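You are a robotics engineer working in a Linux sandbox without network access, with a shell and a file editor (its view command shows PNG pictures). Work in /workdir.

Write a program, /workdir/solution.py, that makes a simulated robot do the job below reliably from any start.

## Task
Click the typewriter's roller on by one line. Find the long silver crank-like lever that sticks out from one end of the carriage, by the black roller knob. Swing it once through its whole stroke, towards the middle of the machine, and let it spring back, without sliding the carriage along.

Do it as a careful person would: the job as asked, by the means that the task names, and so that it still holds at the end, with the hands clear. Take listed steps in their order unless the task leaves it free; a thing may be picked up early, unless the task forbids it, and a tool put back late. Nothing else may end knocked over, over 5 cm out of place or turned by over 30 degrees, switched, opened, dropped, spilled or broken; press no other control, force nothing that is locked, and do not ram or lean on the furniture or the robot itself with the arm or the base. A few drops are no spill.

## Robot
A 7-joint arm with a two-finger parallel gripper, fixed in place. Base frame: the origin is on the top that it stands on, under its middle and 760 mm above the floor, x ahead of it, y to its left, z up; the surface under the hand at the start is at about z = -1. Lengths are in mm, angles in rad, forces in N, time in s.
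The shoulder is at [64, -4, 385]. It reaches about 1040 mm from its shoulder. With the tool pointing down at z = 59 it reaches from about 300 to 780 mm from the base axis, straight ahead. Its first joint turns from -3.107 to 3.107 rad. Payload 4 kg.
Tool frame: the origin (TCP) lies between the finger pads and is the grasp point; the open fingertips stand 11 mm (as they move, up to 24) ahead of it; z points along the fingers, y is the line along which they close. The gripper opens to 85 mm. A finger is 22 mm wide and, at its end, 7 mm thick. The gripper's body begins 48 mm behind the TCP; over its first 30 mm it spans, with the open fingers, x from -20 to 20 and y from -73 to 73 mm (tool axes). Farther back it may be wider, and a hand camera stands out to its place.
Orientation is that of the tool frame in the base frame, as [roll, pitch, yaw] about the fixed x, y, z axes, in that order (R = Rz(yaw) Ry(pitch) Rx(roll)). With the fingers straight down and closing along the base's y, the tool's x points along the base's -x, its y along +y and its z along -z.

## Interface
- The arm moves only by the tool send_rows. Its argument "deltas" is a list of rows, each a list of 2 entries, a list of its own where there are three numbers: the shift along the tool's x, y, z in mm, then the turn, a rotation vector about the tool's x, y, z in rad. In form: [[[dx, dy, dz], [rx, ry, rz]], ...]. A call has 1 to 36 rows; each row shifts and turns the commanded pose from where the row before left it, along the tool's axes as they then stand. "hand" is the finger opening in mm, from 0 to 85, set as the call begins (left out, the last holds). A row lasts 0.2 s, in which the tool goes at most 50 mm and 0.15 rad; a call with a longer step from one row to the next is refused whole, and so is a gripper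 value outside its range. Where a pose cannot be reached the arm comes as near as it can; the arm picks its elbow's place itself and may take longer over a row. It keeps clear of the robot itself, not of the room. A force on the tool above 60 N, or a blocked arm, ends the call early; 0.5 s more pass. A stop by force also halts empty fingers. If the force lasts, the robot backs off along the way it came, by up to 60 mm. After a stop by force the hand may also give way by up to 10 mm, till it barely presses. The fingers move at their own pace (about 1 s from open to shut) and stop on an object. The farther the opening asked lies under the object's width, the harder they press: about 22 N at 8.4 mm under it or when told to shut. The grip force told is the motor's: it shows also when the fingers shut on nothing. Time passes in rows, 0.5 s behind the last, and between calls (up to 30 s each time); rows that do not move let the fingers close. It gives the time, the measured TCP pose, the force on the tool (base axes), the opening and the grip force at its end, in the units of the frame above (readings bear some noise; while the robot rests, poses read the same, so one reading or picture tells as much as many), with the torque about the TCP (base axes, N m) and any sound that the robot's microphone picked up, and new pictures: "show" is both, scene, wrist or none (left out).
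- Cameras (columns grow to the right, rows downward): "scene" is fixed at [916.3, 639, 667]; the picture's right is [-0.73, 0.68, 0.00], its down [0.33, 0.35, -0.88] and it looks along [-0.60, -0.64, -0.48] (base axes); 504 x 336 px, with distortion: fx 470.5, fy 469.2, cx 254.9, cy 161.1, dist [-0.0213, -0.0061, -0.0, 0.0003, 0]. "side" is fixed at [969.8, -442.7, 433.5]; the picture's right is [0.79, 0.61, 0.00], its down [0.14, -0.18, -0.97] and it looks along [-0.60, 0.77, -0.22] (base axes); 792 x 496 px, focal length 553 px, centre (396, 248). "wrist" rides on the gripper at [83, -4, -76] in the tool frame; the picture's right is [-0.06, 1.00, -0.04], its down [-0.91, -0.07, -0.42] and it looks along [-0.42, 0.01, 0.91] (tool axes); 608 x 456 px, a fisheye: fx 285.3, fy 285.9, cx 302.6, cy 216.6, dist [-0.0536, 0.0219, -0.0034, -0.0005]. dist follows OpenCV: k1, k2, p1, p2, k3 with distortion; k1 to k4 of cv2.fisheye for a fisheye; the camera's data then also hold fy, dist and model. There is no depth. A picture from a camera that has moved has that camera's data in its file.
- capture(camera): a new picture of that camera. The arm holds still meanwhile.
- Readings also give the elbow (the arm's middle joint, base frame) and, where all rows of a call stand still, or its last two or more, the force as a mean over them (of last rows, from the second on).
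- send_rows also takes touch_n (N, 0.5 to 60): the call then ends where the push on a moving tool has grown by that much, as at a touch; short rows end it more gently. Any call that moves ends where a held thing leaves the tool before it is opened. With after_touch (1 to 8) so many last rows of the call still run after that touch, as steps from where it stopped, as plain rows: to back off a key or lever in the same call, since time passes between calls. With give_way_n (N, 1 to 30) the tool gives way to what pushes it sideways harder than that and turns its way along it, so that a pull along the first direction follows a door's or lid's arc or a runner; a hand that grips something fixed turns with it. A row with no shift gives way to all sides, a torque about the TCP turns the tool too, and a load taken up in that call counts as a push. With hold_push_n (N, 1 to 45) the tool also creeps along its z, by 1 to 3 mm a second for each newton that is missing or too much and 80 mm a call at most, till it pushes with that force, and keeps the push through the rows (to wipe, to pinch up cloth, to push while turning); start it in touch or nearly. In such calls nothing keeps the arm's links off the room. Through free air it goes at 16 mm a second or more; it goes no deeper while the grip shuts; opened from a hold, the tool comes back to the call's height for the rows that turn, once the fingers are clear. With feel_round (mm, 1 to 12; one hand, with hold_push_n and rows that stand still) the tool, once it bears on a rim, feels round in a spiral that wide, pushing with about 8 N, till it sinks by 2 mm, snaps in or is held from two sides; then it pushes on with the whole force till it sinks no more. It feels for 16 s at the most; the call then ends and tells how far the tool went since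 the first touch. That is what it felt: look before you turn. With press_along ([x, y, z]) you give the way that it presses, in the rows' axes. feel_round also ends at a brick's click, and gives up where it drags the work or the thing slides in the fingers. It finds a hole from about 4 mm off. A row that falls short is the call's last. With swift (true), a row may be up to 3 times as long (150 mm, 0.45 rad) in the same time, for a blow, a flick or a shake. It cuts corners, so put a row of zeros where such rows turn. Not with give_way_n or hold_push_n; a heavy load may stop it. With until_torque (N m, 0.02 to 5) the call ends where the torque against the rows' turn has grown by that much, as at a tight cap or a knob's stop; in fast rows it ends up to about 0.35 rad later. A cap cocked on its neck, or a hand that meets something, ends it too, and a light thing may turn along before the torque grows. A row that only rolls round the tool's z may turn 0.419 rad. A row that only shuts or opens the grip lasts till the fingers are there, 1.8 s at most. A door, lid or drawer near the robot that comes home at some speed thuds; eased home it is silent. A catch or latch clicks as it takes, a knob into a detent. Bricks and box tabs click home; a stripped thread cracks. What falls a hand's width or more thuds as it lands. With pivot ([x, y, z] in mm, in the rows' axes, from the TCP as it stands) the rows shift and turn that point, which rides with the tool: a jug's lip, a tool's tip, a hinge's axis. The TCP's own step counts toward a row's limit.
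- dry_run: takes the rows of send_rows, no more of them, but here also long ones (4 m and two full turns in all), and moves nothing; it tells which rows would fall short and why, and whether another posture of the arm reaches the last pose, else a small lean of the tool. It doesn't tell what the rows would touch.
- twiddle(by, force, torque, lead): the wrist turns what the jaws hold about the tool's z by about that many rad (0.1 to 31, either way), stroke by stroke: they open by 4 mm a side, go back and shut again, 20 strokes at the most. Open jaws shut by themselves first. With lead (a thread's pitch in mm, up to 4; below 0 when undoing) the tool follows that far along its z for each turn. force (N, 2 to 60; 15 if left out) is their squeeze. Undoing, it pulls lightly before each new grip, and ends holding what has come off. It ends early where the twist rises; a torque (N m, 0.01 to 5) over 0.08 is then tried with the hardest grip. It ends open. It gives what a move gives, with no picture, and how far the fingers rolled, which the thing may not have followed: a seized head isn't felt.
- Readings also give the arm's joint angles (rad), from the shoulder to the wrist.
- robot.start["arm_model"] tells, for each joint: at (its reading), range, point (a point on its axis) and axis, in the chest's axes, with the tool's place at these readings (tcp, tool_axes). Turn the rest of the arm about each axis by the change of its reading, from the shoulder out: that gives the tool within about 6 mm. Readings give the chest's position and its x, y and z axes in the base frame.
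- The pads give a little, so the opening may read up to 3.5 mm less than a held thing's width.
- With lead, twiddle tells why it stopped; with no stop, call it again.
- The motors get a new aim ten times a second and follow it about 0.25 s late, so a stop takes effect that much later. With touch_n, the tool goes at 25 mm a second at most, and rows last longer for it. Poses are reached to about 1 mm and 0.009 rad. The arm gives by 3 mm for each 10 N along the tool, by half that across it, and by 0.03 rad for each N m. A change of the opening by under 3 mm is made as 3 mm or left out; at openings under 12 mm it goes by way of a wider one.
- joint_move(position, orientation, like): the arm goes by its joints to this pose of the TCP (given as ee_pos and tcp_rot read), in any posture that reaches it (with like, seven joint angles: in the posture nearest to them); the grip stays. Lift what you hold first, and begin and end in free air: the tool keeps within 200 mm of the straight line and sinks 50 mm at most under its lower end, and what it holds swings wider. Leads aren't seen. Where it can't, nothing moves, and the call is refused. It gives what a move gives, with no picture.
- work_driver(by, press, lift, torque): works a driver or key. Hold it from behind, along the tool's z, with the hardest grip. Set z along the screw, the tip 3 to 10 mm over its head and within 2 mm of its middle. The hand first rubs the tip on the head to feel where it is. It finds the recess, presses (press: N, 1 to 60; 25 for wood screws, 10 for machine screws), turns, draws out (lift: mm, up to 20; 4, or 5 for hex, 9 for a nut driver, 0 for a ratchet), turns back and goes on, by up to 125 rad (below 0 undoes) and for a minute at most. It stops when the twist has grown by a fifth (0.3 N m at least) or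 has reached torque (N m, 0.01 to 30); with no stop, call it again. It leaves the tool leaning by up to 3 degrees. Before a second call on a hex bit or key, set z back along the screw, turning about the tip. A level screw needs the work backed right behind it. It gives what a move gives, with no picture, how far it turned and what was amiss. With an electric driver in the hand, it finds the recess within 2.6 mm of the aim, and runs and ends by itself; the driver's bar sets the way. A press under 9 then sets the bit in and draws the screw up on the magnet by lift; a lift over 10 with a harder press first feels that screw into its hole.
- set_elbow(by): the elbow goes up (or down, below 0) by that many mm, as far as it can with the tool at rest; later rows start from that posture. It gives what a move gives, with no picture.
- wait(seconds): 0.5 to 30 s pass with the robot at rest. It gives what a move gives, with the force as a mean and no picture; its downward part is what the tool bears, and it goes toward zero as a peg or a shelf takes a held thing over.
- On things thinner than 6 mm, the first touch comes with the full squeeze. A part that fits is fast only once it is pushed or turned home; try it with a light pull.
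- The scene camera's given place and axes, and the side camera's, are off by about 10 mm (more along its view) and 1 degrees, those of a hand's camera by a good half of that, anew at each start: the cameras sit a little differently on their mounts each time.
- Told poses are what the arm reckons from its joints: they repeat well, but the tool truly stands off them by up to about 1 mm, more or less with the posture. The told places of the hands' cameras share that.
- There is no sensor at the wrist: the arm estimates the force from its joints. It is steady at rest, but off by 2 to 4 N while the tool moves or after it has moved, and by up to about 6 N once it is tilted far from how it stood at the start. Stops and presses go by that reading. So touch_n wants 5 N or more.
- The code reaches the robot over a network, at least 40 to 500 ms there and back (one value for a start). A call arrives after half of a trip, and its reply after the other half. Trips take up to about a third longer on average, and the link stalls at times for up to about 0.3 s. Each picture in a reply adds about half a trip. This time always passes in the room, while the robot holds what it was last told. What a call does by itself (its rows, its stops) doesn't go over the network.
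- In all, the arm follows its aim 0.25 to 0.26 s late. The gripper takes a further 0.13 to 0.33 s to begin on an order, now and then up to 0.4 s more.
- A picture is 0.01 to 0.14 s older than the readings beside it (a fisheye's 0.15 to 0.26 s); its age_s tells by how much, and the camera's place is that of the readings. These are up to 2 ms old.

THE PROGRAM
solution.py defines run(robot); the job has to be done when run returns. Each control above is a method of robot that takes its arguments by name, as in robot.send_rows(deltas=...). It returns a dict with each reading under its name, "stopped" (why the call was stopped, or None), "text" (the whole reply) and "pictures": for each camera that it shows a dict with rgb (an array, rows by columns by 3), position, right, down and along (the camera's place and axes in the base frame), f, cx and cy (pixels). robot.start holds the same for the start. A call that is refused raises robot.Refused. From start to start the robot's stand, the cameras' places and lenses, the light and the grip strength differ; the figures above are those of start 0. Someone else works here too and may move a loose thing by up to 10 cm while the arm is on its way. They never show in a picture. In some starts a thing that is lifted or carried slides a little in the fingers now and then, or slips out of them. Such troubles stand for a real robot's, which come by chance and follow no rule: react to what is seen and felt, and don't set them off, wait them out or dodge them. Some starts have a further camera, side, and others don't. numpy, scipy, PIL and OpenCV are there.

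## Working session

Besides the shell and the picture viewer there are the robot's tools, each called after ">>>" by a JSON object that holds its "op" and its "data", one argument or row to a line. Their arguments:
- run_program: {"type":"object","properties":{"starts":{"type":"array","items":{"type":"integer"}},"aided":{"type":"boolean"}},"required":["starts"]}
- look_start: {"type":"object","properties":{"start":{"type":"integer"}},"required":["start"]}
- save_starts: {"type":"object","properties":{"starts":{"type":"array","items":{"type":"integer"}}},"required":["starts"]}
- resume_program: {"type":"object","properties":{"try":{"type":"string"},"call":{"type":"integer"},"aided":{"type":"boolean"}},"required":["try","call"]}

Start 0 reads:
t: 0.0
ee_pos: [347.1, 301.4, 486.0]
tcp_rot: [-3.141, 0.0, -3.141]
wrist_force: [0.0, 0.0, 0.0]
moment: [0.0, 0.0, 0.0]
gripper_width: 85.1
gripper_force: 0.0
joint angles: [0.86, 0.243, 0.073, 1.321, -0.017, 1.578, 2.353]
elbow: [130.1, 73.9, 792.8]
chest position: [0.0, -0.0, 385.0]
chest axes: [[1.0, 0.0, 0.0], [0.0, 1.0, 0.0], [0.0, 0.0, 1.0]]
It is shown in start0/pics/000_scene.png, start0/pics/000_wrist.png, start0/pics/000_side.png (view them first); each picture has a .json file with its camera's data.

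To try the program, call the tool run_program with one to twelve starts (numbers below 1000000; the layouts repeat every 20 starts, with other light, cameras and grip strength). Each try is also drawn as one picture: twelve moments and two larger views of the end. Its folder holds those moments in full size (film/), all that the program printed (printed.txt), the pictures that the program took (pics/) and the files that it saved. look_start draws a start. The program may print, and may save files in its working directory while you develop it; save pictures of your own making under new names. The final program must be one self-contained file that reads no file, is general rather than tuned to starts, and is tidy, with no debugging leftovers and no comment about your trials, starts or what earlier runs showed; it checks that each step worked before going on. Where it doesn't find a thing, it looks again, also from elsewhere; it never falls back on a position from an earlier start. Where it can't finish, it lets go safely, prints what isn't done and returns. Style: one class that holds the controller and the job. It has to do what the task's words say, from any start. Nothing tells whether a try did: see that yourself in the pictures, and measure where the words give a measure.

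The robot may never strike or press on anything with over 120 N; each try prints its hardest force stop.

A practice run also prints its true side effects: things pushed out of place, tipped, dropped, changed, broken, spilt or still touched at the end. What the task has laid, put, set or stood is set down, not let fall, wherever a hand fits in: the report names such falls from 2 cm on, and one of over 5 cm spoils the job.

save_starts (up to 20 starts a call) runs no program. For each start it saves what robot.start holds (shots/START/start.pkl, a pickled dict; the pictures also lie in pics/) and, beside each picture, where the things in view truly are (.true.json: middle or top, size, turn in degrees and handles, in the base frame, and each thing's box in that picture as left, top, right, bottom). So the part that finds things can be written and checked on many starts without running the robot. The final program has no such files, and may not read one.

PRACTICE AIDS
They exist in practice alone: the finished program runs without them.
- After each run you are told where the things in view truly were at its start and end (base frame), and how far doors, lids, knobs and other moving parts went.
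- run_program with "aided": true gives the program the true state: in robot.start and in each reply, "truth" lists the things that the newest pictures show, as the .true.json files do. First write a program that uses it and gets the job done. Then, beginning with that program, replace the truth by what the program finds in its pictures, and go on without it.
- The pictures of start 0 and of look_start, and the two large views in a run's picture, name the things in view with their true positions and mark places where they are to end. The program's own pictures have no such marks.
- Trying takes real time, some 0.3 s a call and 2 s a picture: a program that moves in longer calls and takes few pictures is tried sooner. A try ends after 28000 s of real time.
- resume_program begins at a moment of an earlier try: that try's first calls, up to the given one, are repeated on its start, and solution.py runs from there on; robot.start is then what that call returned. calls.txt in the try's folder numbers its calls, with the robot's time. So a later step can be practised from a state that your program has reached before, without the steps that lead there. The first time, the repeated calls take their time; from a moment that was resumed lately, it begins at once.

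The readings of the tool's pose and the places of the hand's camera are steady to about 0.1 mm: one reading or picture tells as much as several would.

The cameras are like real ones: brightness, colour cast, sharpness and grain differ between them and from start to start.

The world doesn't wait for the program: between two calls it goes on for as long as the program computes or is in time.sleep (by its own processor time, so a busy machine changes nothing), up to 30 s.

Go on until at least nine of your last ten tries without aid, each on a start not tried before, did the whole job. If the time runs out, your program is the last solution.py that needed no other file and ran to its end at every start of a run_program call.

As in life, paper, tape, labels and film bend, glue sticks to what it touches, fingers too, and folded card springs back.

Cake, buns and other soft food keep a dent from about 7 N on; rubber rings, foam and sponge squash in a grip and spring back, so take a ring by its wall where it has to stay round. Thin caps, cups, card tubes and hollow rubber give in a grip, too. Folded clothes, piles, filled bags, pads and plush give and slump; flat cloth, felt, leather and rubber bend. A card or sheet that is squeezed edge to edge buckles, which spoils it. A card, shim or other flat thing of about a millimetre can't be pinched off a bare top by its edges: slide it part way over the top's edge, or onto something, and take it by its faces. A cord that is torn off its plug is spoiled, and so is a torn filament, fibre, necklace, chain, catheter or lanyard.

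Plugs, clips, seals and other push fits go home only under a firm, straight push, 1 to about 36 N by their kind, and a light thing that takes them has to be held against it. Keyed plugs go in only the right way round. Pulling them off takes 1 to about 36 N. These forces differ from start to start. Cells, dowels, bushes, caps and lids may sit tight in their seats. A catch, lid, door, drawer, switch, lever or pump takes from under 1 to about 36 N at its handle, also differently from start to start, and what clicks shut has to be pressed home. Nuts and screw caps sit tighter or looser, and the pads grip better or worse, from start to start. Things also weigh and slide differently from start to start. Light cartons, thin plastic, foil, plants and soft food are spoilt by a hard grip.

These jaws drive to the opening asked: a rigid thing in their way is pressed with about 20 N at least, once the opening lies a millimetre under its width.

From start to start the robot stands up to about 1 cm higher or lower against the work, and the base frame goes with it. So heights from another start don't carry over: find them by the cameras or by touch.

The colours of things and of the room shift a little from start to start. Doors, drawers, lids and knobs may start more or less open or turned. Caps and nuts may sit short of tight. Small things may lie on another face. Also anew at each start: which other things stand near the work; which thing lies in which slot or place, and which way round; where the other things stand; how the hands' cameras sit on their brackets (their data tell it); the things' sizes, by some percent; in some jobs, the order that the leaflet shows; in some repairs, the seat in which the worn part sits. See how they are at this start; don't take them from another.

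```bash
cd /workdir; ls -laR . | head -50; for f in start0/pics/*.json; do echo $f; cat $f; echo; done
```

```text
.:
total 16
drwxr-xr-x  4 agent agent 4096 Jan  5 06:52 .
drwxr-xr-x 22 root  root  4096 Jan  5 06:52 ..
drwxr-xr-x  2 agent agent 4096 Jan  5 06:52 pics
drwxr-xr-x  3 agent agent 4096 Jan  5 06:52 start0

./pics:
total 8
drwxr-xr-x 2 agent agent 4096 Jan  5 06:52 .
drwxr-xr-x 4 agent agent 4096 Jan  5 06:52 ..

./start0:
total 12
drwxr-xr-x 3 agent agent 4096 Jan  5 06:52 .
drwxr-xr-x 4 agent agent 4096 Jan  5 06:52 ..
drwxr-xr-x 2 agent agent 4096 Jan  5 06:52 pics

./start0/pics:
total 1216
drwxr-xr-x 2 agent agent   4096 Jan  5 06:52 .
drwxr-xr-x 3 agent agent   4096 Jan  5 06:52 ..
-rw-r--r-- 1 agent agent    270 Jan  1  1970 000_scene.json
-rw-r--r-- 1 agent agent 242123 Jan  1  1970 000_scene.png
-rw-r--r-- 1 agent agent    194 Jan  1  1970 000_side.json
-rw-r--r-- 1 agent agent 542822 Jan  1  1970 000_side.png
-rw-r--r-- 1 agent agent    271 Jan  1  1970 000_wrist.json
-rw-r--r-- 1 agent agent 433702 Jan  1  1970 000_wrist.png
start0/pics/000_scene.json
{"position": [916.3, 639.0, 667.0], "right": [-0.731, 0.6824, 0.0], "down": [0.3255, 0.3487, -0.8789], "along": [-0.5998, -0.6425, -0.477], "f": 470.5, "cx": 254.9, "cy": 161.1, "fy": 469.2, "dist": [-0.0213, -0.0061, -0.0, 0.0003, 0], "model": "radial", "age_s": 0.023}
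start0/pics/000_side.json
{"position": [969.8, -442.7, 433.5], "right": [0.7885, 0.615, 0.0], "down": [0.1379, -0.1768, -0.9745], "along": [-0.5994, 0.7684, -0.2242], "f": 553.0, "cx": 396.0, "cy": 248.0, "age_s": 0.039}
start0/pics/000_wrist.json
{"position": [264.4, 296.0, 563.4], "right": [0.0614, 0.9974, 0.0377], "down": [0.9054, -0.0716, 0.4185], "along": [0.42, 0.0084, -0.9074], "f": 285.3, "cx": 302.6, "cy": 216.6, "fy": 285.9, "dist": [-0.0536, 0.0219, -0.0034, -0.0005], "model": "fisheye", "age_s": 0.187}
```

View /workdir/start0/pics/000_scene.png

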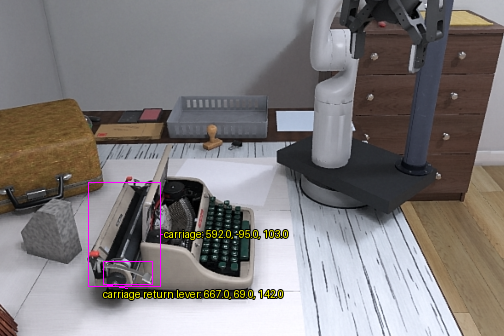

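View /workdir/start0/pics/000_wrist.png

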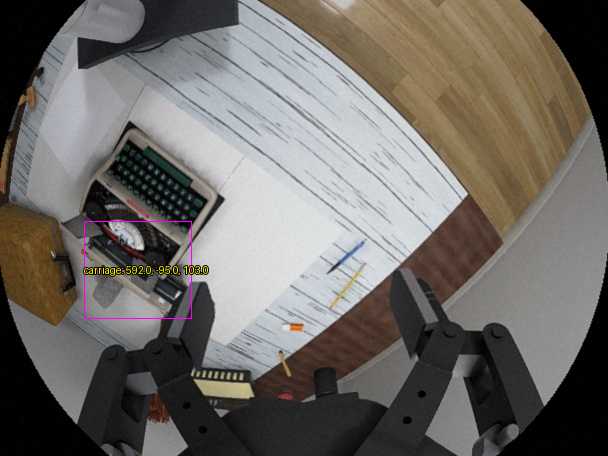

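View /workdir/start0/pics/000_side.png

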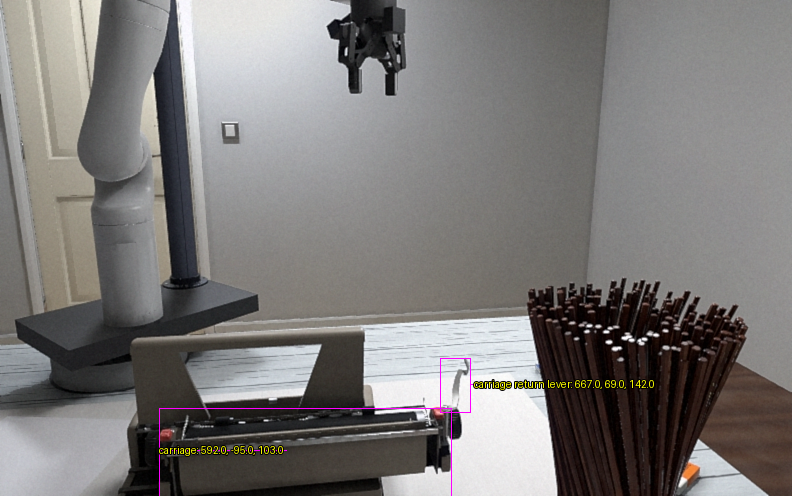

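>>> {"op": "save_starts", "data": {
  "starts": [0,1,2,3,4,5,6,7,8,9,10,11,12,13,14,15,16,17,18,19]
}}

```text
shots/0: start.pkl, pics/000_scene.true.json, pics/000_wrist.true.json, pics/000_side.true.json
shots/1: start.pkl, pics/000_scene.true.json, pics/000_wrist.true.json, pics/000_side.true.json
shots/2: start.pkl, pics/000_scene.true.json, pics/000_wrist.true.json, pics/000_side.true.json
shots/3: start.pkl, pics/000_scene.true.json, pics/000_wrist.true.json, pics/000_side.true.json
shots/4: start.pkl, pics/000_scene.true.json, pics/000_wrist.true.json, pics/000_side.true.json
shots/5: start.pkl, pics/000_scene.true.json, pics/000_wrist.true.json, pics/000_side.true.json
shots/6: start.pkl, pics/000_scene.true.json, pics/000_wrist.true.json, pics/000_side.true.json
shots/7: start.pkl, pics/000_scene.true.json, pics/000_wrist.true.json, pics/000_side.true.json
shots/8: start.pkl, pics/000_scene.true.json, pics/000_wrist.true.json, pics/000_side.true.json
shots/9: start.pkl, pics/000_scene.true.json, pics/000_wrist.true.json, pics/000_side.true.json
shots/10: start.pkl, pics/000_scene.true.json, pics/000_wrist.true.json, pics/000_side.true.json
shots/11: start.pkl, pics/000_scene.true.json, pics/000_wrist.true.json, pics/000_side.true.json
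shots/12: start.pkl, pics/000_scene.true.json, pics/000_wrist.true.json, pics/000_side.true.json
shots/13: start.pkl, pics/000_scene.true.json, pics/000_wrist.true.json, pics/000_side.true.json
shots/14: start.pkl, pics/000_scene.true.json, pics/000_wrist.true.json, pics/000_side.true.json
shots/15: start.pkl, pics/000_scene.true.json, pics/000_wrist.true.json, pics/000_side.true.json
shots/16: start.pkl, pics/000_scene.true.json, pics/000_wrist.true.json, pics/000_side.true.json
shots/17: start.pkl, pics/000_scene.true.json, pics/000_wrist.true.json, pics/000_side.true.json
shots/18: start.pkl, pics/000_scene.true.json, pics/000_wrist.true.json, pics/000_side.true.json
shots/19: start.pkl, pics/000_scene.true.json, pics/000_wrist.true.json, pics/000_side.true.json
```

```bash
cd /workdir; ls shots/0 shots/0/pics; cat shots/0/pics/*.true.json; python3 -c "
import pickle
d=pickle.load(open('shots/0/start.pkl','rb'))
for k,v in d.items():
    if k!='pictures': print(k,v)
for k,v in d['pictures'].items(): print(k,{a:(b if a!='rgb' else b.shape) for a,b in v.items()})
"; nproc; free -g; python3 -c "import cv2,scipy,numpy;print(cv2.__version__,scipy.__version__,numpy.__version__)"; pip list 2>/dev/null
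```

```text
shots/0:
pics
start.pkl

shots/0/pics:
000_scene.json
000_scene.png
000_scene.true.json
000_side.json
000_side.png
000_side.true.json
000_wrist.json
000_wrist.png
000_wrist.true.json
{"time_s": 0.0, "things": [{"name": "carriage return lever", "centre": [667.0, 69.0, 142.0], "handles": [[658.0, 104.0, 145.0]], "moves": "turns", "axis": [0.0, 0.0, 1.0], "pivot": [683.0, 14.0, 138.0], "now": -0.0, "shut_open": [0.0, 30.0], "box": [103, 261, 152, 284]}, {"name": "carriage", "centre": [592.0, -95.0, 103.0], "handles": [[667.0, 23.0, 124.0]], "moves": "slides", "axis": [-0.69, -0.73, 0.0], "now": -59.0, "shut_open": [-102.0, 101.0], "box": [88, 182, 160, 286]}]}{"time_s": 0.0, "things": [{"name": "carriage return lever", "centre": [667.0, 69.0, 142.0], "handles": [[658.0, 104.0, 145.0]], "moves": "turns", "axis": [0.0, 0.0, 1.0], "pivot": [683.0, 14.0, 138.0], "now": -0.0, "shut_open": [0.0, 30.0], "box": [440, 358, 470, 412]}, {"name": "carriage", "centre": [592.0, -95.0, 103.0], "handles": [[667.0, 23.0, 124.0]], "moves": "slides", "axis": [-0.69, -0.73, 0.0], "now": -59.0, "shut_open": [-102.0, 101.0], "box": [159, 408, 451, 496]}]}{"time_s": 0.0, "things": [{"name": "carriage return lever", "centre": [667.0, 69.0, 142.0], "handles": [[658.0, 104.0, 145.0]], "moves": "turns", "axis": [0.0, 0.0, 1.0], "pivot": [683.0, 14.0, 138.0], "now": -0.0, "shut_open": [0.0, 30.0]}, {"name": "carriage", "centre": [592.0, -95.0, 103.0], "handles": [[667.0, 23.0, 124.0]], "moves": "slides", "axis": [-0.69, -0.73, 0.0], "now": -59.0, "shut_open": [-102.0, 101.0], "box": [84, 221, 191, 318]}]}stopped None
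text t: 0.0
ee_pos: [347.1, 301.4, 486.0]
tcp_rot: [-3.141, 0.0, -3.141]
wrist_force: [0.0, 0.0, 0.0]
moment: [0.0, 0.0, 0.0]
gripper_width: 85.1
gripper_force: 0.0
joint angles: [0.86, 0.243, 0.073, 1.321, -0.017, 1.578, 2.353]
elbow: [130.1, 73.9, 792.8]
chest position: [0.0, -0.0, 385.0]
chest axes: [[1.0, 0.0, 0.0], [0.0, 1.0, 0.0], [0.0, 0.0, 1.0]]
t 0.0
ee_pos [347.1, 301.4, 486.0]
tcp_rot [-3.141, 0.0, -3.141]
wrist_force [0.0, 0.0, 0.0]
moment [0.0, 0.0, 0.0]
gripper_width 85.1
gripper_force 0.0
joint angles [0.86, 0.243, 0.073, 1.321, -0.017, 1.578, 2.353]
elbow [130.1, 73.9, 792.8]
chest position [0.0, -0.0, 385.0]
chest axes [[1.0, 0.0, 0.0], [0.0, 1.0, 0.0], [0.0, 0.0, 1.0]]
arm_model {'at': [0.86027, 0.24295, 0.07313, 1.32052, -0.01745, 1.57848, 2.35235], 'range': [[-3.05433, 3.05433], [-2.19911, 2.19911], [-3.05433, 3.05433], [0.03491, 2.53073], [-3.05433, 3.05433], [-2.04204, 2.04204], [-3.05433, 3.05433]], 'point': [[60.0, 0.0, -128.3], [64.1, -3.5, 0.0], [101.9, 30.7, 204.2], [130.4, 73.6, 408.3], [272.7, 226.0, 409.9], [347.1, 301.3, 410.7], [347.1, 301.5, 243.3]], 'axis': [[0.0, 0.0, 1.0], [-0.758, 0.6522, 0.0], [-0.1569, -0.1824, -0.9706], [-0.7098, 0.7042, -0.0176], [-0.7042, -0.7099, -0.008], [-0.71, 0.7042, -0.0002], [-0.0003, -0.0001, 1.0]], 'slides': [False, False, False, False, False, False, False], 'tcp': [347.1, 301.5, 101.2], 'tool_axes': [[-1.0, -0.0003, -0.0003], [-0.0003, 1.0, 0.0001], [0.0003, 0.0001, -1.0]]}
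scene {'position': array([916.3, 639. , 667. ]), 'right': array([-0.731 ,  0.6824,  0.    ]), 'down': array([ 0.3255,  0.3487, -0.8789]), 'along': array([-0.5998, -0.6425, -0.477 ]), 'f': 470.5, 'cx': 254.9, 'cy': 161.1, 'fy': 469.2, 'dist': array([-0.0213, -0.0061, -0.    ,  0.0003,  0.    ]), 'model': 'radial', 'age_s': 0.023, 'rgb': (336, 504, 3)}
wrist {'position': array([264.4, 296. , 563.4]), 'right': array([0.0614, 0.9974, 0.0377]), 'down': array([ 0.9054, -0.0716,  0.4185]), 'along': array([ 0.42  ,  0.0084, -0.9074]), 'f': 285.3, 'cx': 302.6, 'cy': 216.6, 'fy': 285.9, 'dist': array([-0.0536,  0.0219, -0.0034, -0.0005]), 'model': 'fisheye', 'age_s': 0.187, 'rgb': (456, 608, 3)}
side {'position': array([ 969.8, -442.7,  433.5]), 'right': array([0.7885, 0.615 , 0.    ]), 'down': array([ 0.1379, -0.1768, -0.9745]), 'along': array([-0.5994,  0.7684, -0.2242]), 'f': 553.0, 'cx': 396.0, 'cy': 248.0, 'age_s': 0.039, 'rgb': (496, 792, 3)}
2
               total        used        free      shared  buff/cache   available
Mem:               3           0           3           0           0           3
Swap:              0           0           0
4.12.0 1.16.1 2.3.5
```

```bash
cd /workdir; mkdir -p w; python3 -c "
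import pickle,cv2,numpy as np
for cam in ['scene','wrist','side']:
    ims=[]
    for s in range(20):
        d=pickle.load(open(f'shots/{s}/start.pkl','rb'))
        if cam in d['pictures']:
            im=d['pictures'][cam]['rgb'][:,:,::-1].copy()
        else: im=np.zeros((336,504,3),np.uint8)
        print(cam,s,im.shape) if s<2 else 0
        im=cv2.resize(im,(504,336),interpolation=cv2.INTER_AREA)
        cv2.putText(im,str(s),(5,20),0,0.7,(0,255,255),2)
        ims.append(im)
    cv2.imwrite(f'w/all_{cam}.png',np.vstack([np.hstack(ims[i*4:i*4+4]) for i in range(5)]))
"
```

```text
scene 0 (336, 504, 3)
scene 1 (336, 504, 3)
wrist 0 (456, 608, 3)
wrist 1 (456, 608, 3)
side 0 (496, 792, 3)
side 1 (496, 792, 3)
```

View /workdir/w/all_scene.png

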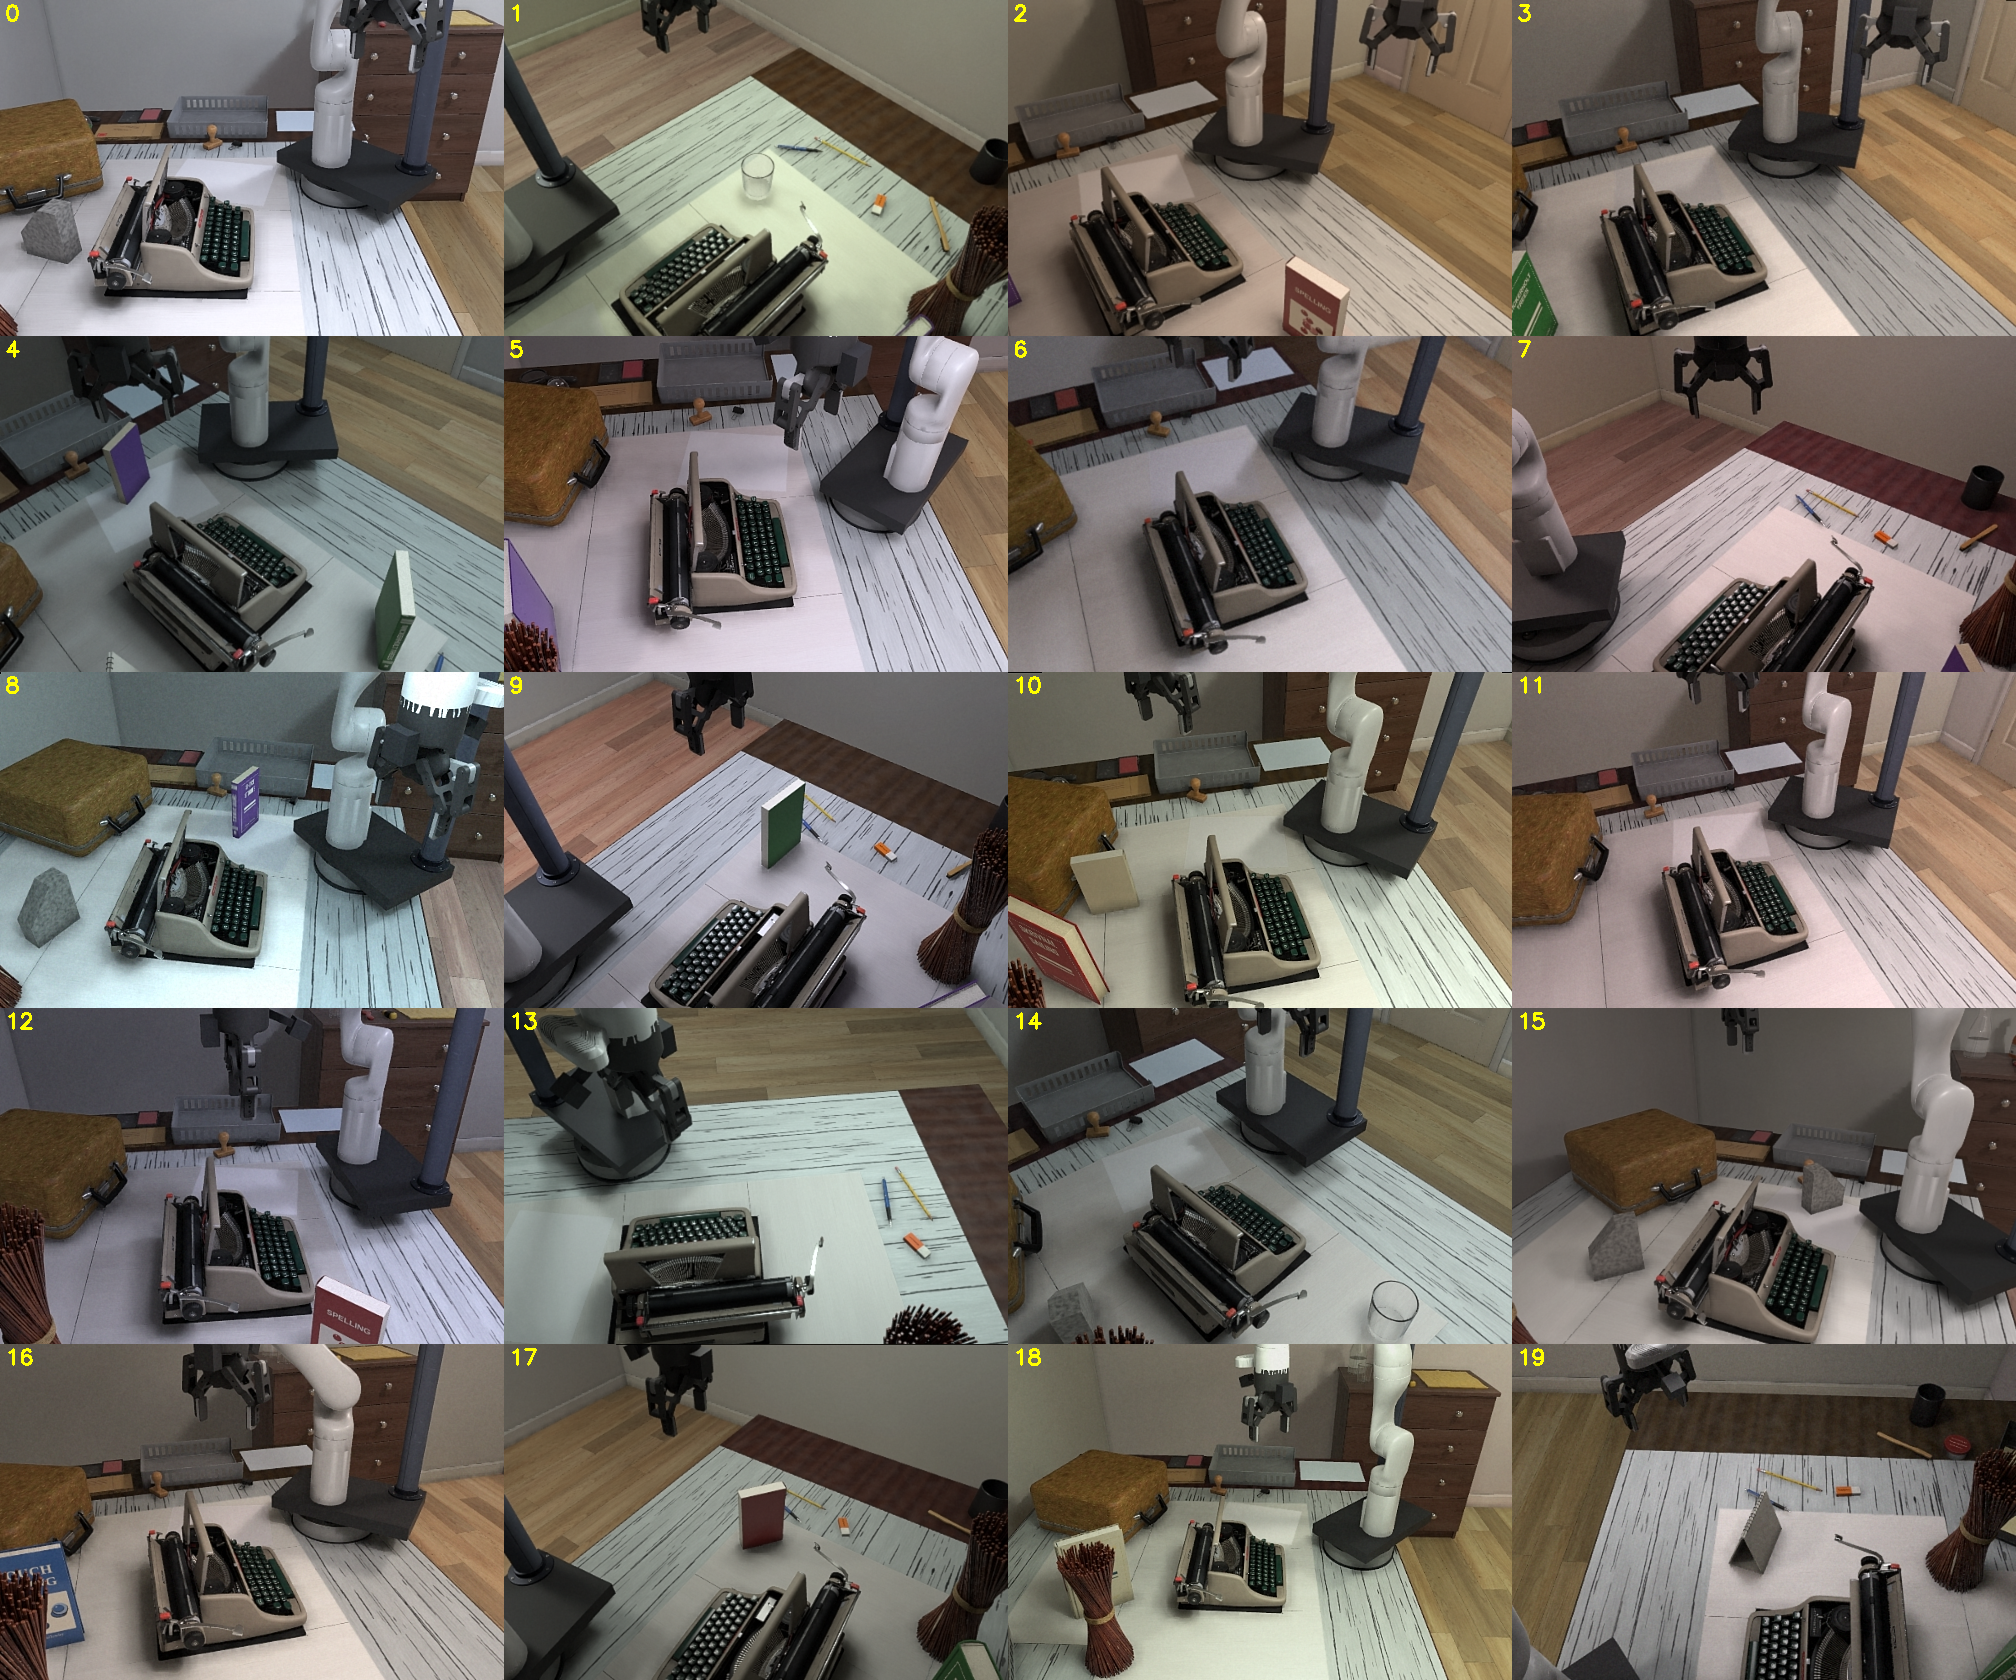

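View /workdir/w/all_wrist.png

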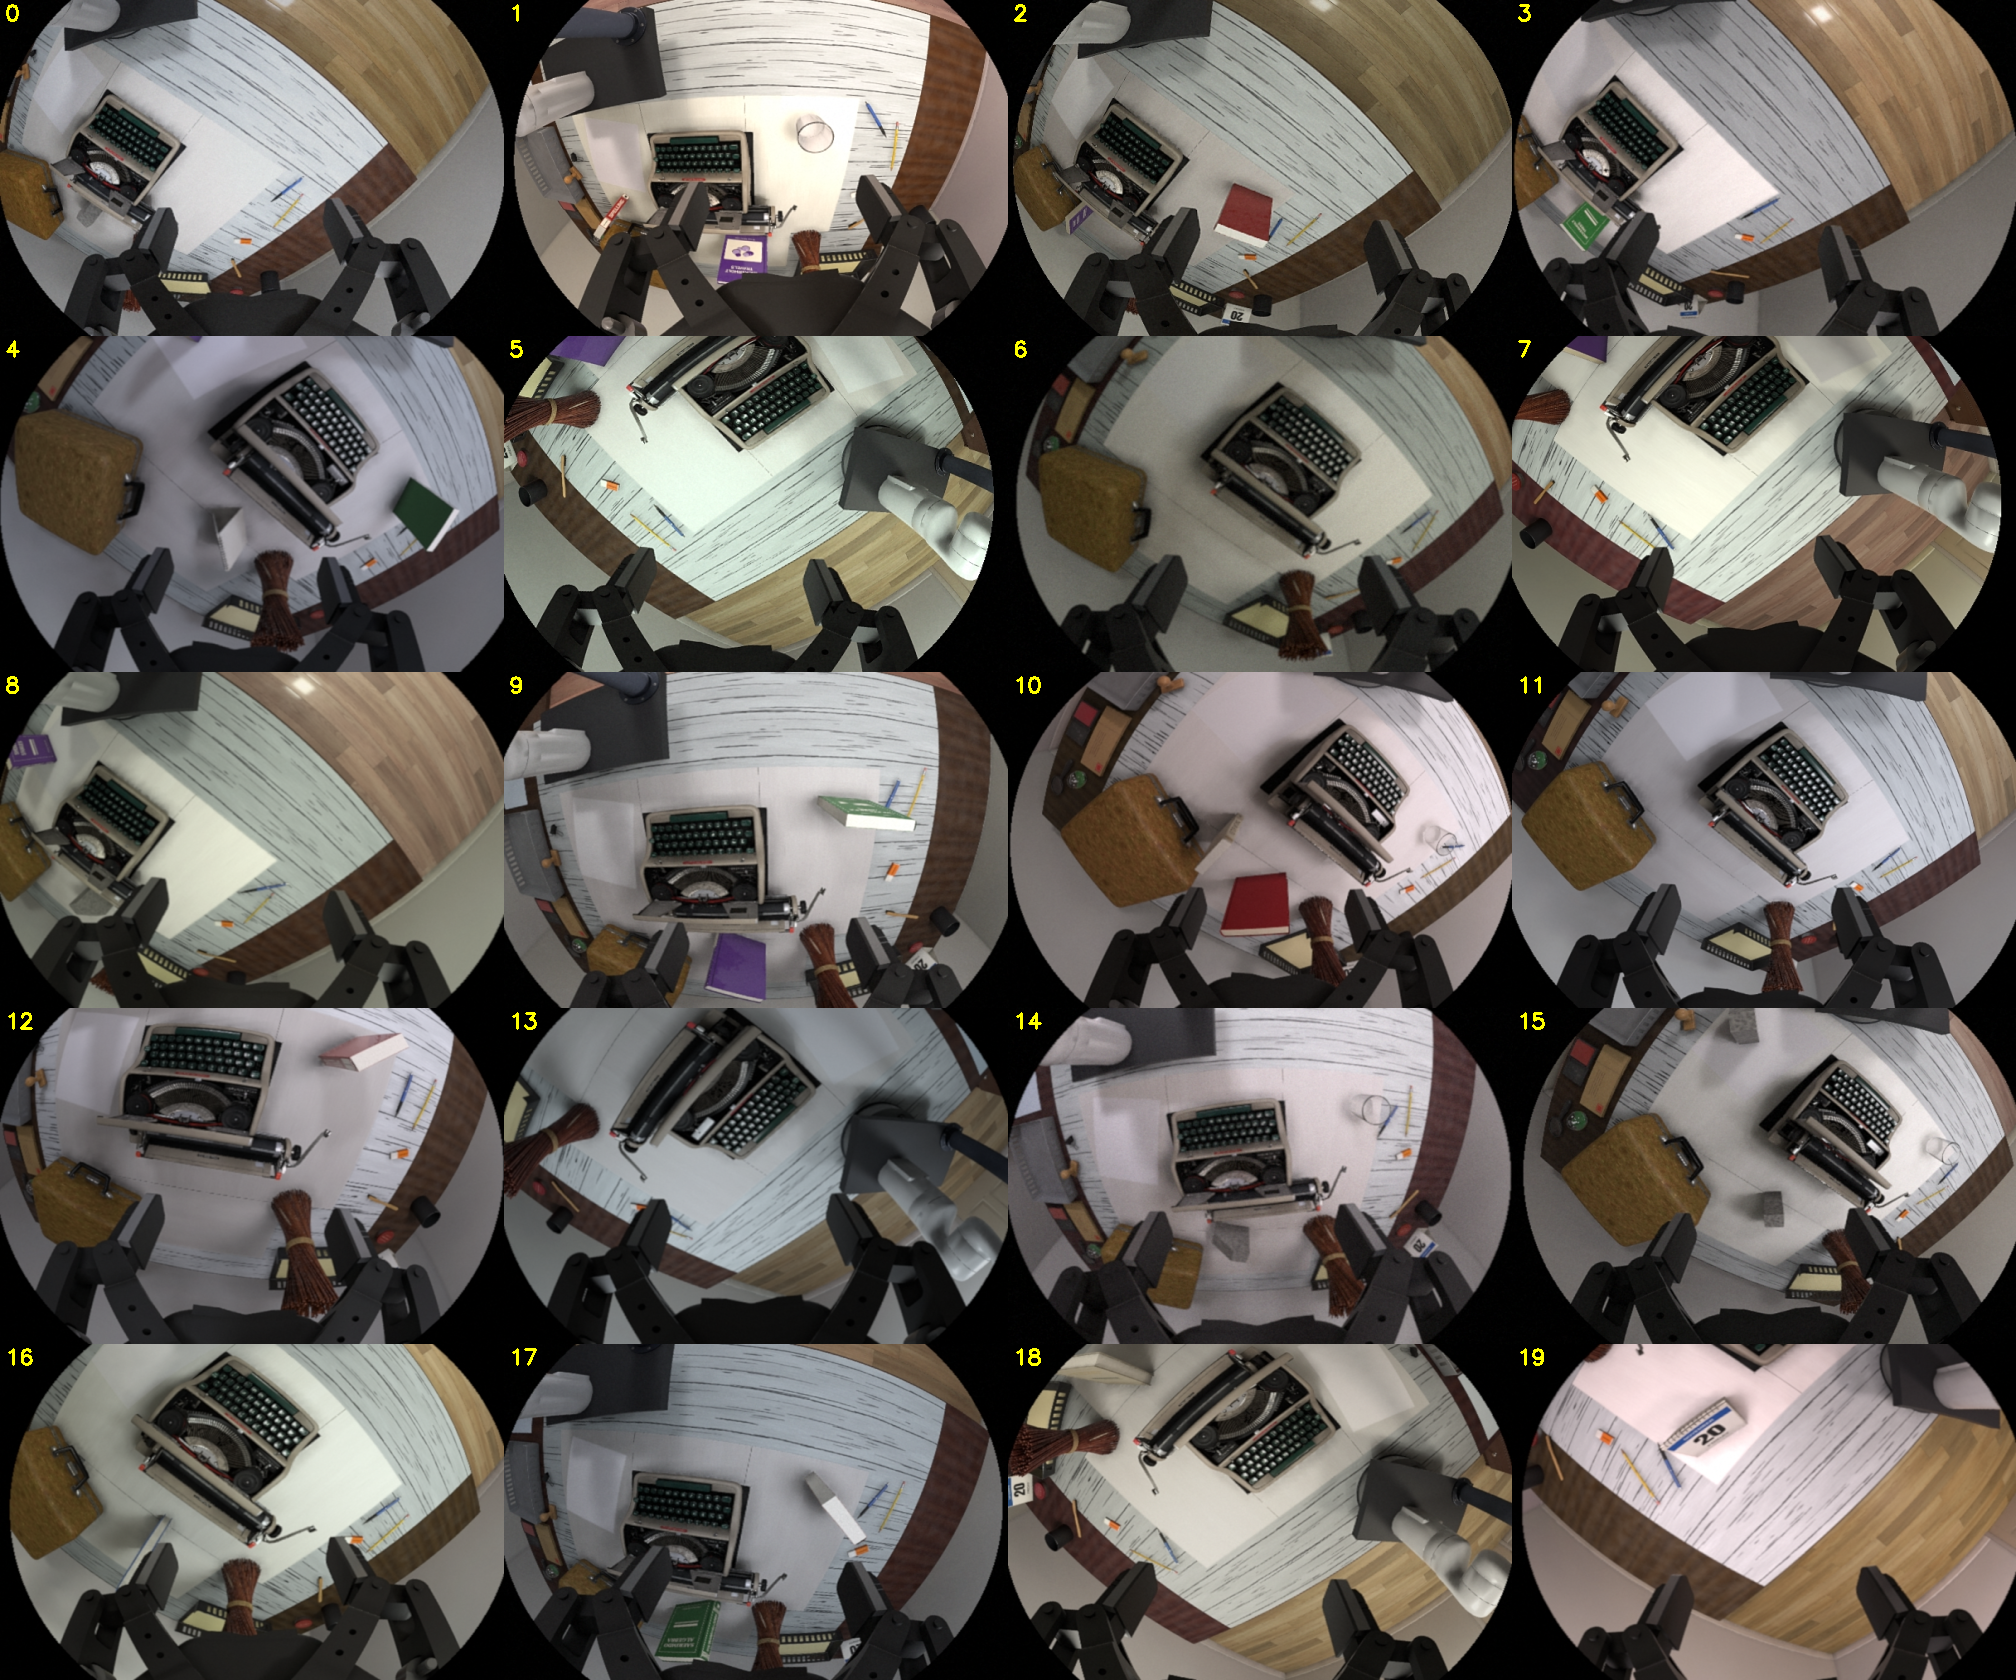

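View /workdir/w/all_side.png

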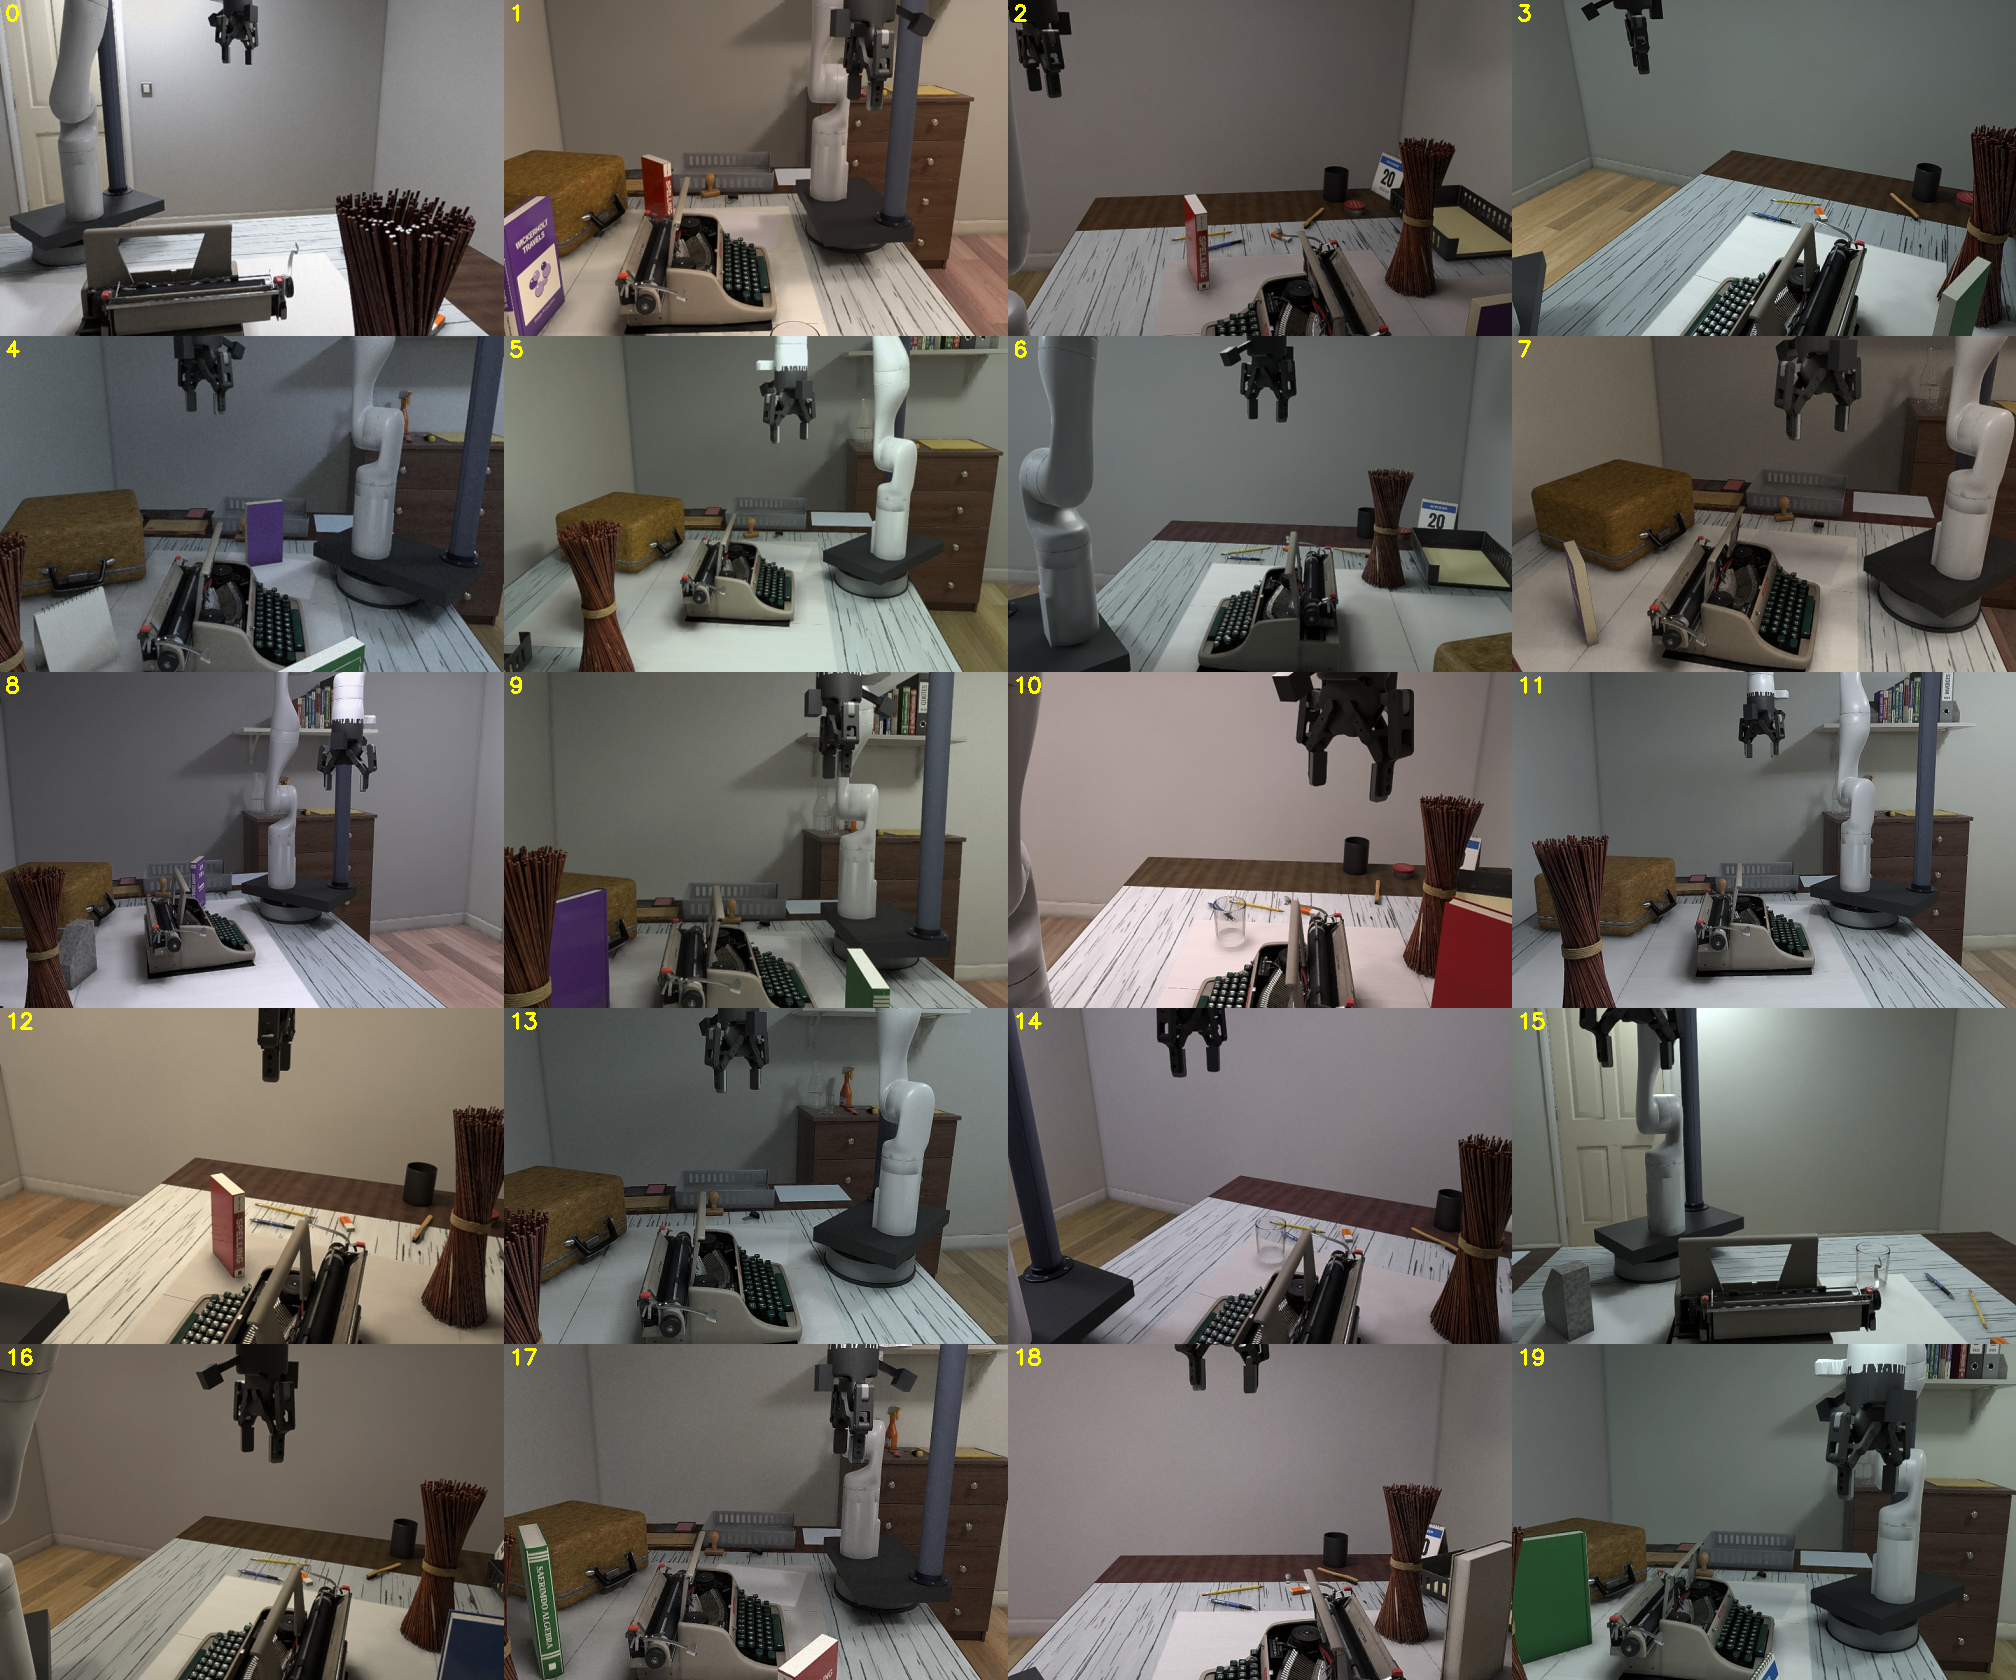

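```bash
cd /workdir; cat > w/tr.py <<'E'
import pickle,json,numpy as np,sys
for s in map(int,sys.argv[1:]):
    d=pickle.load(open(f'shots/{s}/start.pkl','rb'))
    t=json.load(open(f'shots/{s}/pics/000_scene.true.json'))['things']
    L=[x for x in t if 'lever' in x['name']][0];C=[x for x in t if x['name']=='carriage'][0]
    a=np.array(C['axis']);yaw=np.arctan2(a[1],a[0])
    R=np.array([[np.cos(yaw),np.sin(yaw),0],[-np.sin(yaw),np.cos(yaw),0],[0,0,1]])
    p=np.array(L['pivot'])
    f=lambda q:np.round(R@(np.array(q)-p)).astype(int).tolist()
    print(s,'piv',p,'yaw %.0f'%np.degrees(yaw),'cen',f(L['centre']),'h',f(L['handles'][0]),L['now'],L['shut_open'],'| car',f(C['centre']),f(C['handles'][0]),C['now'],C['shut_open'],'ee',d['ee_pos'],d['tcp_rot'],list(d['pictures']),len(t))
E
python3 w/tr.py $(seq 0 19)
```

```text
0 piv [683.  14. 138.] yaw -133 cen [-29, -49, 4] h [-48, -80, 7] -0.0 [0.0, 30.0] | car [142, 9, -35] [4, -18, -14] -59.0 [-102.0, 101.0] ee [347.1, 301.4, 486.0] [-3.141, 0.0, -3.141] ['scene', 'wrist', 'side'] 2
1 piv [502. 428. 130.] yaw -92 cen [-28, -49, 5] h [-48, -80, 7] -0.0 [0.0, 30.0] | car [142, 10, -35] [5, -18, -14] -59.0 [-102.0, 101.0] ee [134.8, 439.9, 421.1] [3.14, 0.0, -3.14] ['scene', 'wrist', 'side'] 16
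2 piv [668.  37. 136.] yaw -128 cen [-29, -50, 5] h [-48, -81, 7] -0.0 [0.0, 30.0] | car [142, 7, -35] [4, -18, -14] -59.0 [-102.0, 101.0] ee [276.1, 367.3, 441.2] [3.141, -0.002, -3.142] ['scene', 'wrist', 'side'] 3
3 piv [699. -44. 131.] yaw -137 cen [-29, -50, 5] h [-48, -81, 7] -0.0 [0.0, 30.0] | car [142, 9, -35] [4, -18, -14] -59.0 [-102.0, 101.0] ee [366.6, 276.9, 434.6] [-3.142, 0.0, 3.142] ['scene', 'wrist', 'side'] 2
4 piv [649.  -4. 132.] yaw -134 cen [-28, -50, 4] h [-48, -80, 7] -0.0 [0.0, 30.0] | car [142, 9, -35] [5, -18, -14] -59.0 [-102.0, 101.0] ee [429.8, -163.5, 443.1] [3.142, 0.0, 3.141] ['scene', 'wrist', 'side'] 16
5 piv [-110. -584.  136.] yaw 135 cen [-29, -50, 4] h [-48, -81, 7] -0.0 [0.0, 30.0] | car [142, 8, -35] [4, -18, -14] -59.0 [-102.0, 101.0] ee [12.1, -375.8, 467.1] [3.141, 0.001, 3.14] ['scene', 'wrist', 'side'] 16
6 piv [671. -32. 133.] yaw -133 cen [-29, -50, 4] h [-48, -80, 7] -0.0 [0.0, 30.0] | car [142, 8, -36] [4, -19, -14] -59.0 [-102.0, 101.0] ee [425.6, -126.6, 476.7] [-3.14, -0.001, -3.14] ['scene', 'wrist', 'side'] 16
7 piv [-104. -603.  130.] yaw 135 cen [-29, -50, 4] h [-48, -81, 7] -0.0 [0.0, 30.0] | car [142, 8, -36] [4, -18, -14] -59.0 [-102.0, 101.0] ee [14.6, -375.9, 433.2] [-3.14, -0.002, 3.14] ['scene', 'wrist', 'side'] 16
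8 piv [634.  51. 130.] yaw -126 cen [-29, -51, 5] h [-48, -81, 7] -0.0 [0.0, 30.0] | car [142, 8, -35] [4, -18, -14] -59.0 [-102.0, 101.0] ee [301.9, 346.9, 448.9] [3.142, 0.0, -3.141] ['scene', 'wrist', 'side'] 2
9 piv [493. 454. 138.] yaw -89 cen [-29, -49, 5] h [-49, -80, 7] -0.0 [0.0, 30.0] | car [142, 8, -35] [4, -18, -14] -59.0 [-102.0, 101.0] ee [240.5, 391.8, 443.0] [-3.14, 0.0, 3.141] ['scene', 'wrist', 'side'] 16
10 piv [637.  36. 137.] yaw -132 cen [-29, -50, 4] h [-48, -81, 7] -0.0 [0.0, 30.0] | car [142, 9, -36] [4, -18, -14] -59.0 [-102.0, 101.0] ee [408.9, -210.4, 471.3] [3.141, 0.0, -3.141] ['scene', 'wrist', 'side'] 16
11 piv [646. -41. 134.] yaw -137 cen [-29, -49, 5] h [-49, -80, 7] -0.0 [0.0, 30.0] | car [142, 9, -35] [4, -18, -14] -59.0 [-102.0, 101.0] ee [349.4, -139.2, 500.4] [-3.142, 0.0, -3.14] ['scene', 'wrist', 'side'] 16
12 piv [541. 419. 132.] yaw -96 cen [-29, -50, 5] h [-48, -81, 7] -0.0 [0.0, 30.0] | car [142, 8, -35] [4, -19, -14] -59.0 [-102.0, 101.0] ee [422.8, 342.0, 422.4] [-3.141, 0.0, 3.14] ['scene', 'wrist', 'side'] 16
13 piv [ -60. -601.  130.] yaw 137 cen [-28, -50, 5] h [-48, -81, 7] -0.0 [0.0, 30.0] | car [142, 8, -35] [4, -18, -14] -59.0 [-102.0, 101.0] ee [-123.4, -355.3, 431.0] [3.142, 0.0, 3.141] ['scene', 'wrist', 'side'] 16
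14 piv [475. 438. 132.] yaw -85 cen [-30, -51, 4] h [-48, -81, 7] -0.0 [0.0, 30.0] | car [141, 8, -36] [3, -18, -14] -59.0 [-102.0, 101.0] ee [256.5, 275.0, 469.9] [3.142, 0.0, 3.14] ['scene', 'wrist', 'side'] 16
15 piv [633.  31. 134.] yaw -131 cen [-29, -50, 4] h [-48, -81, 7] -0.0 [0.0, 30.0] | car [142, 8, -36] [4, -18, -14] -59.0 [-102.0, 101.0] ee [394.1, -236.5, 479.2] [3.142, 0.0, -3.14] ['scene', 'wrist', 'side'] 16
16 piv [641. -29. 138.] yaw -136 cen [-29, -50, 4] h [-48, -81, 7] -0.0 [0.0, 30.0] | car [142, 8, -35] [5, -18, -14] -59.0 [-102.0, 101.0] ee [457.3, -46.6, 416.5] [-3.141, 0.0, -3.14] ['scene', 'wrist', 'side'] 16
17 piv [544. 421. 130.] yaw -93 cen [-29, -49, 5] h [-48, -80, 7] -0.0 [0.0, 30.0] | car [142, 8, -35] [4, -18, -14] -59.0 [-102.0, 101.0] ee [219.4, 403.9, 414.1] [3.141, 0.0, 3.142] ['scene', 'wrist', 'side'] 16
18 piv [ -63. -606.  134.] yaw 138 cen [-29, -50, 4] h [-48, -81, 7] -0.0 [0.0, 30.0] | car [141, 8, -35] [4, -18, -14] -59.0 [-102.0, 101.0] ee [-31.8, -374.8, 482.7] [-3.14, 0.0, -3.141] ['scene', 'wrist', 'side'] 16
19 piv [ -85. -600.  137.] yaw 137 cen [-30, -50, 5] h [-49, -81, 7] -0.0 [0.0, 30.0] | car [141, 8, -35] [4, -18, -14] -59.0 [-102.0, 101.0] ee [265.2, -375.7, 398.6] [-3.141, 0.0, -3.142] ['scene', 'wrist', 'side'] 4
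```

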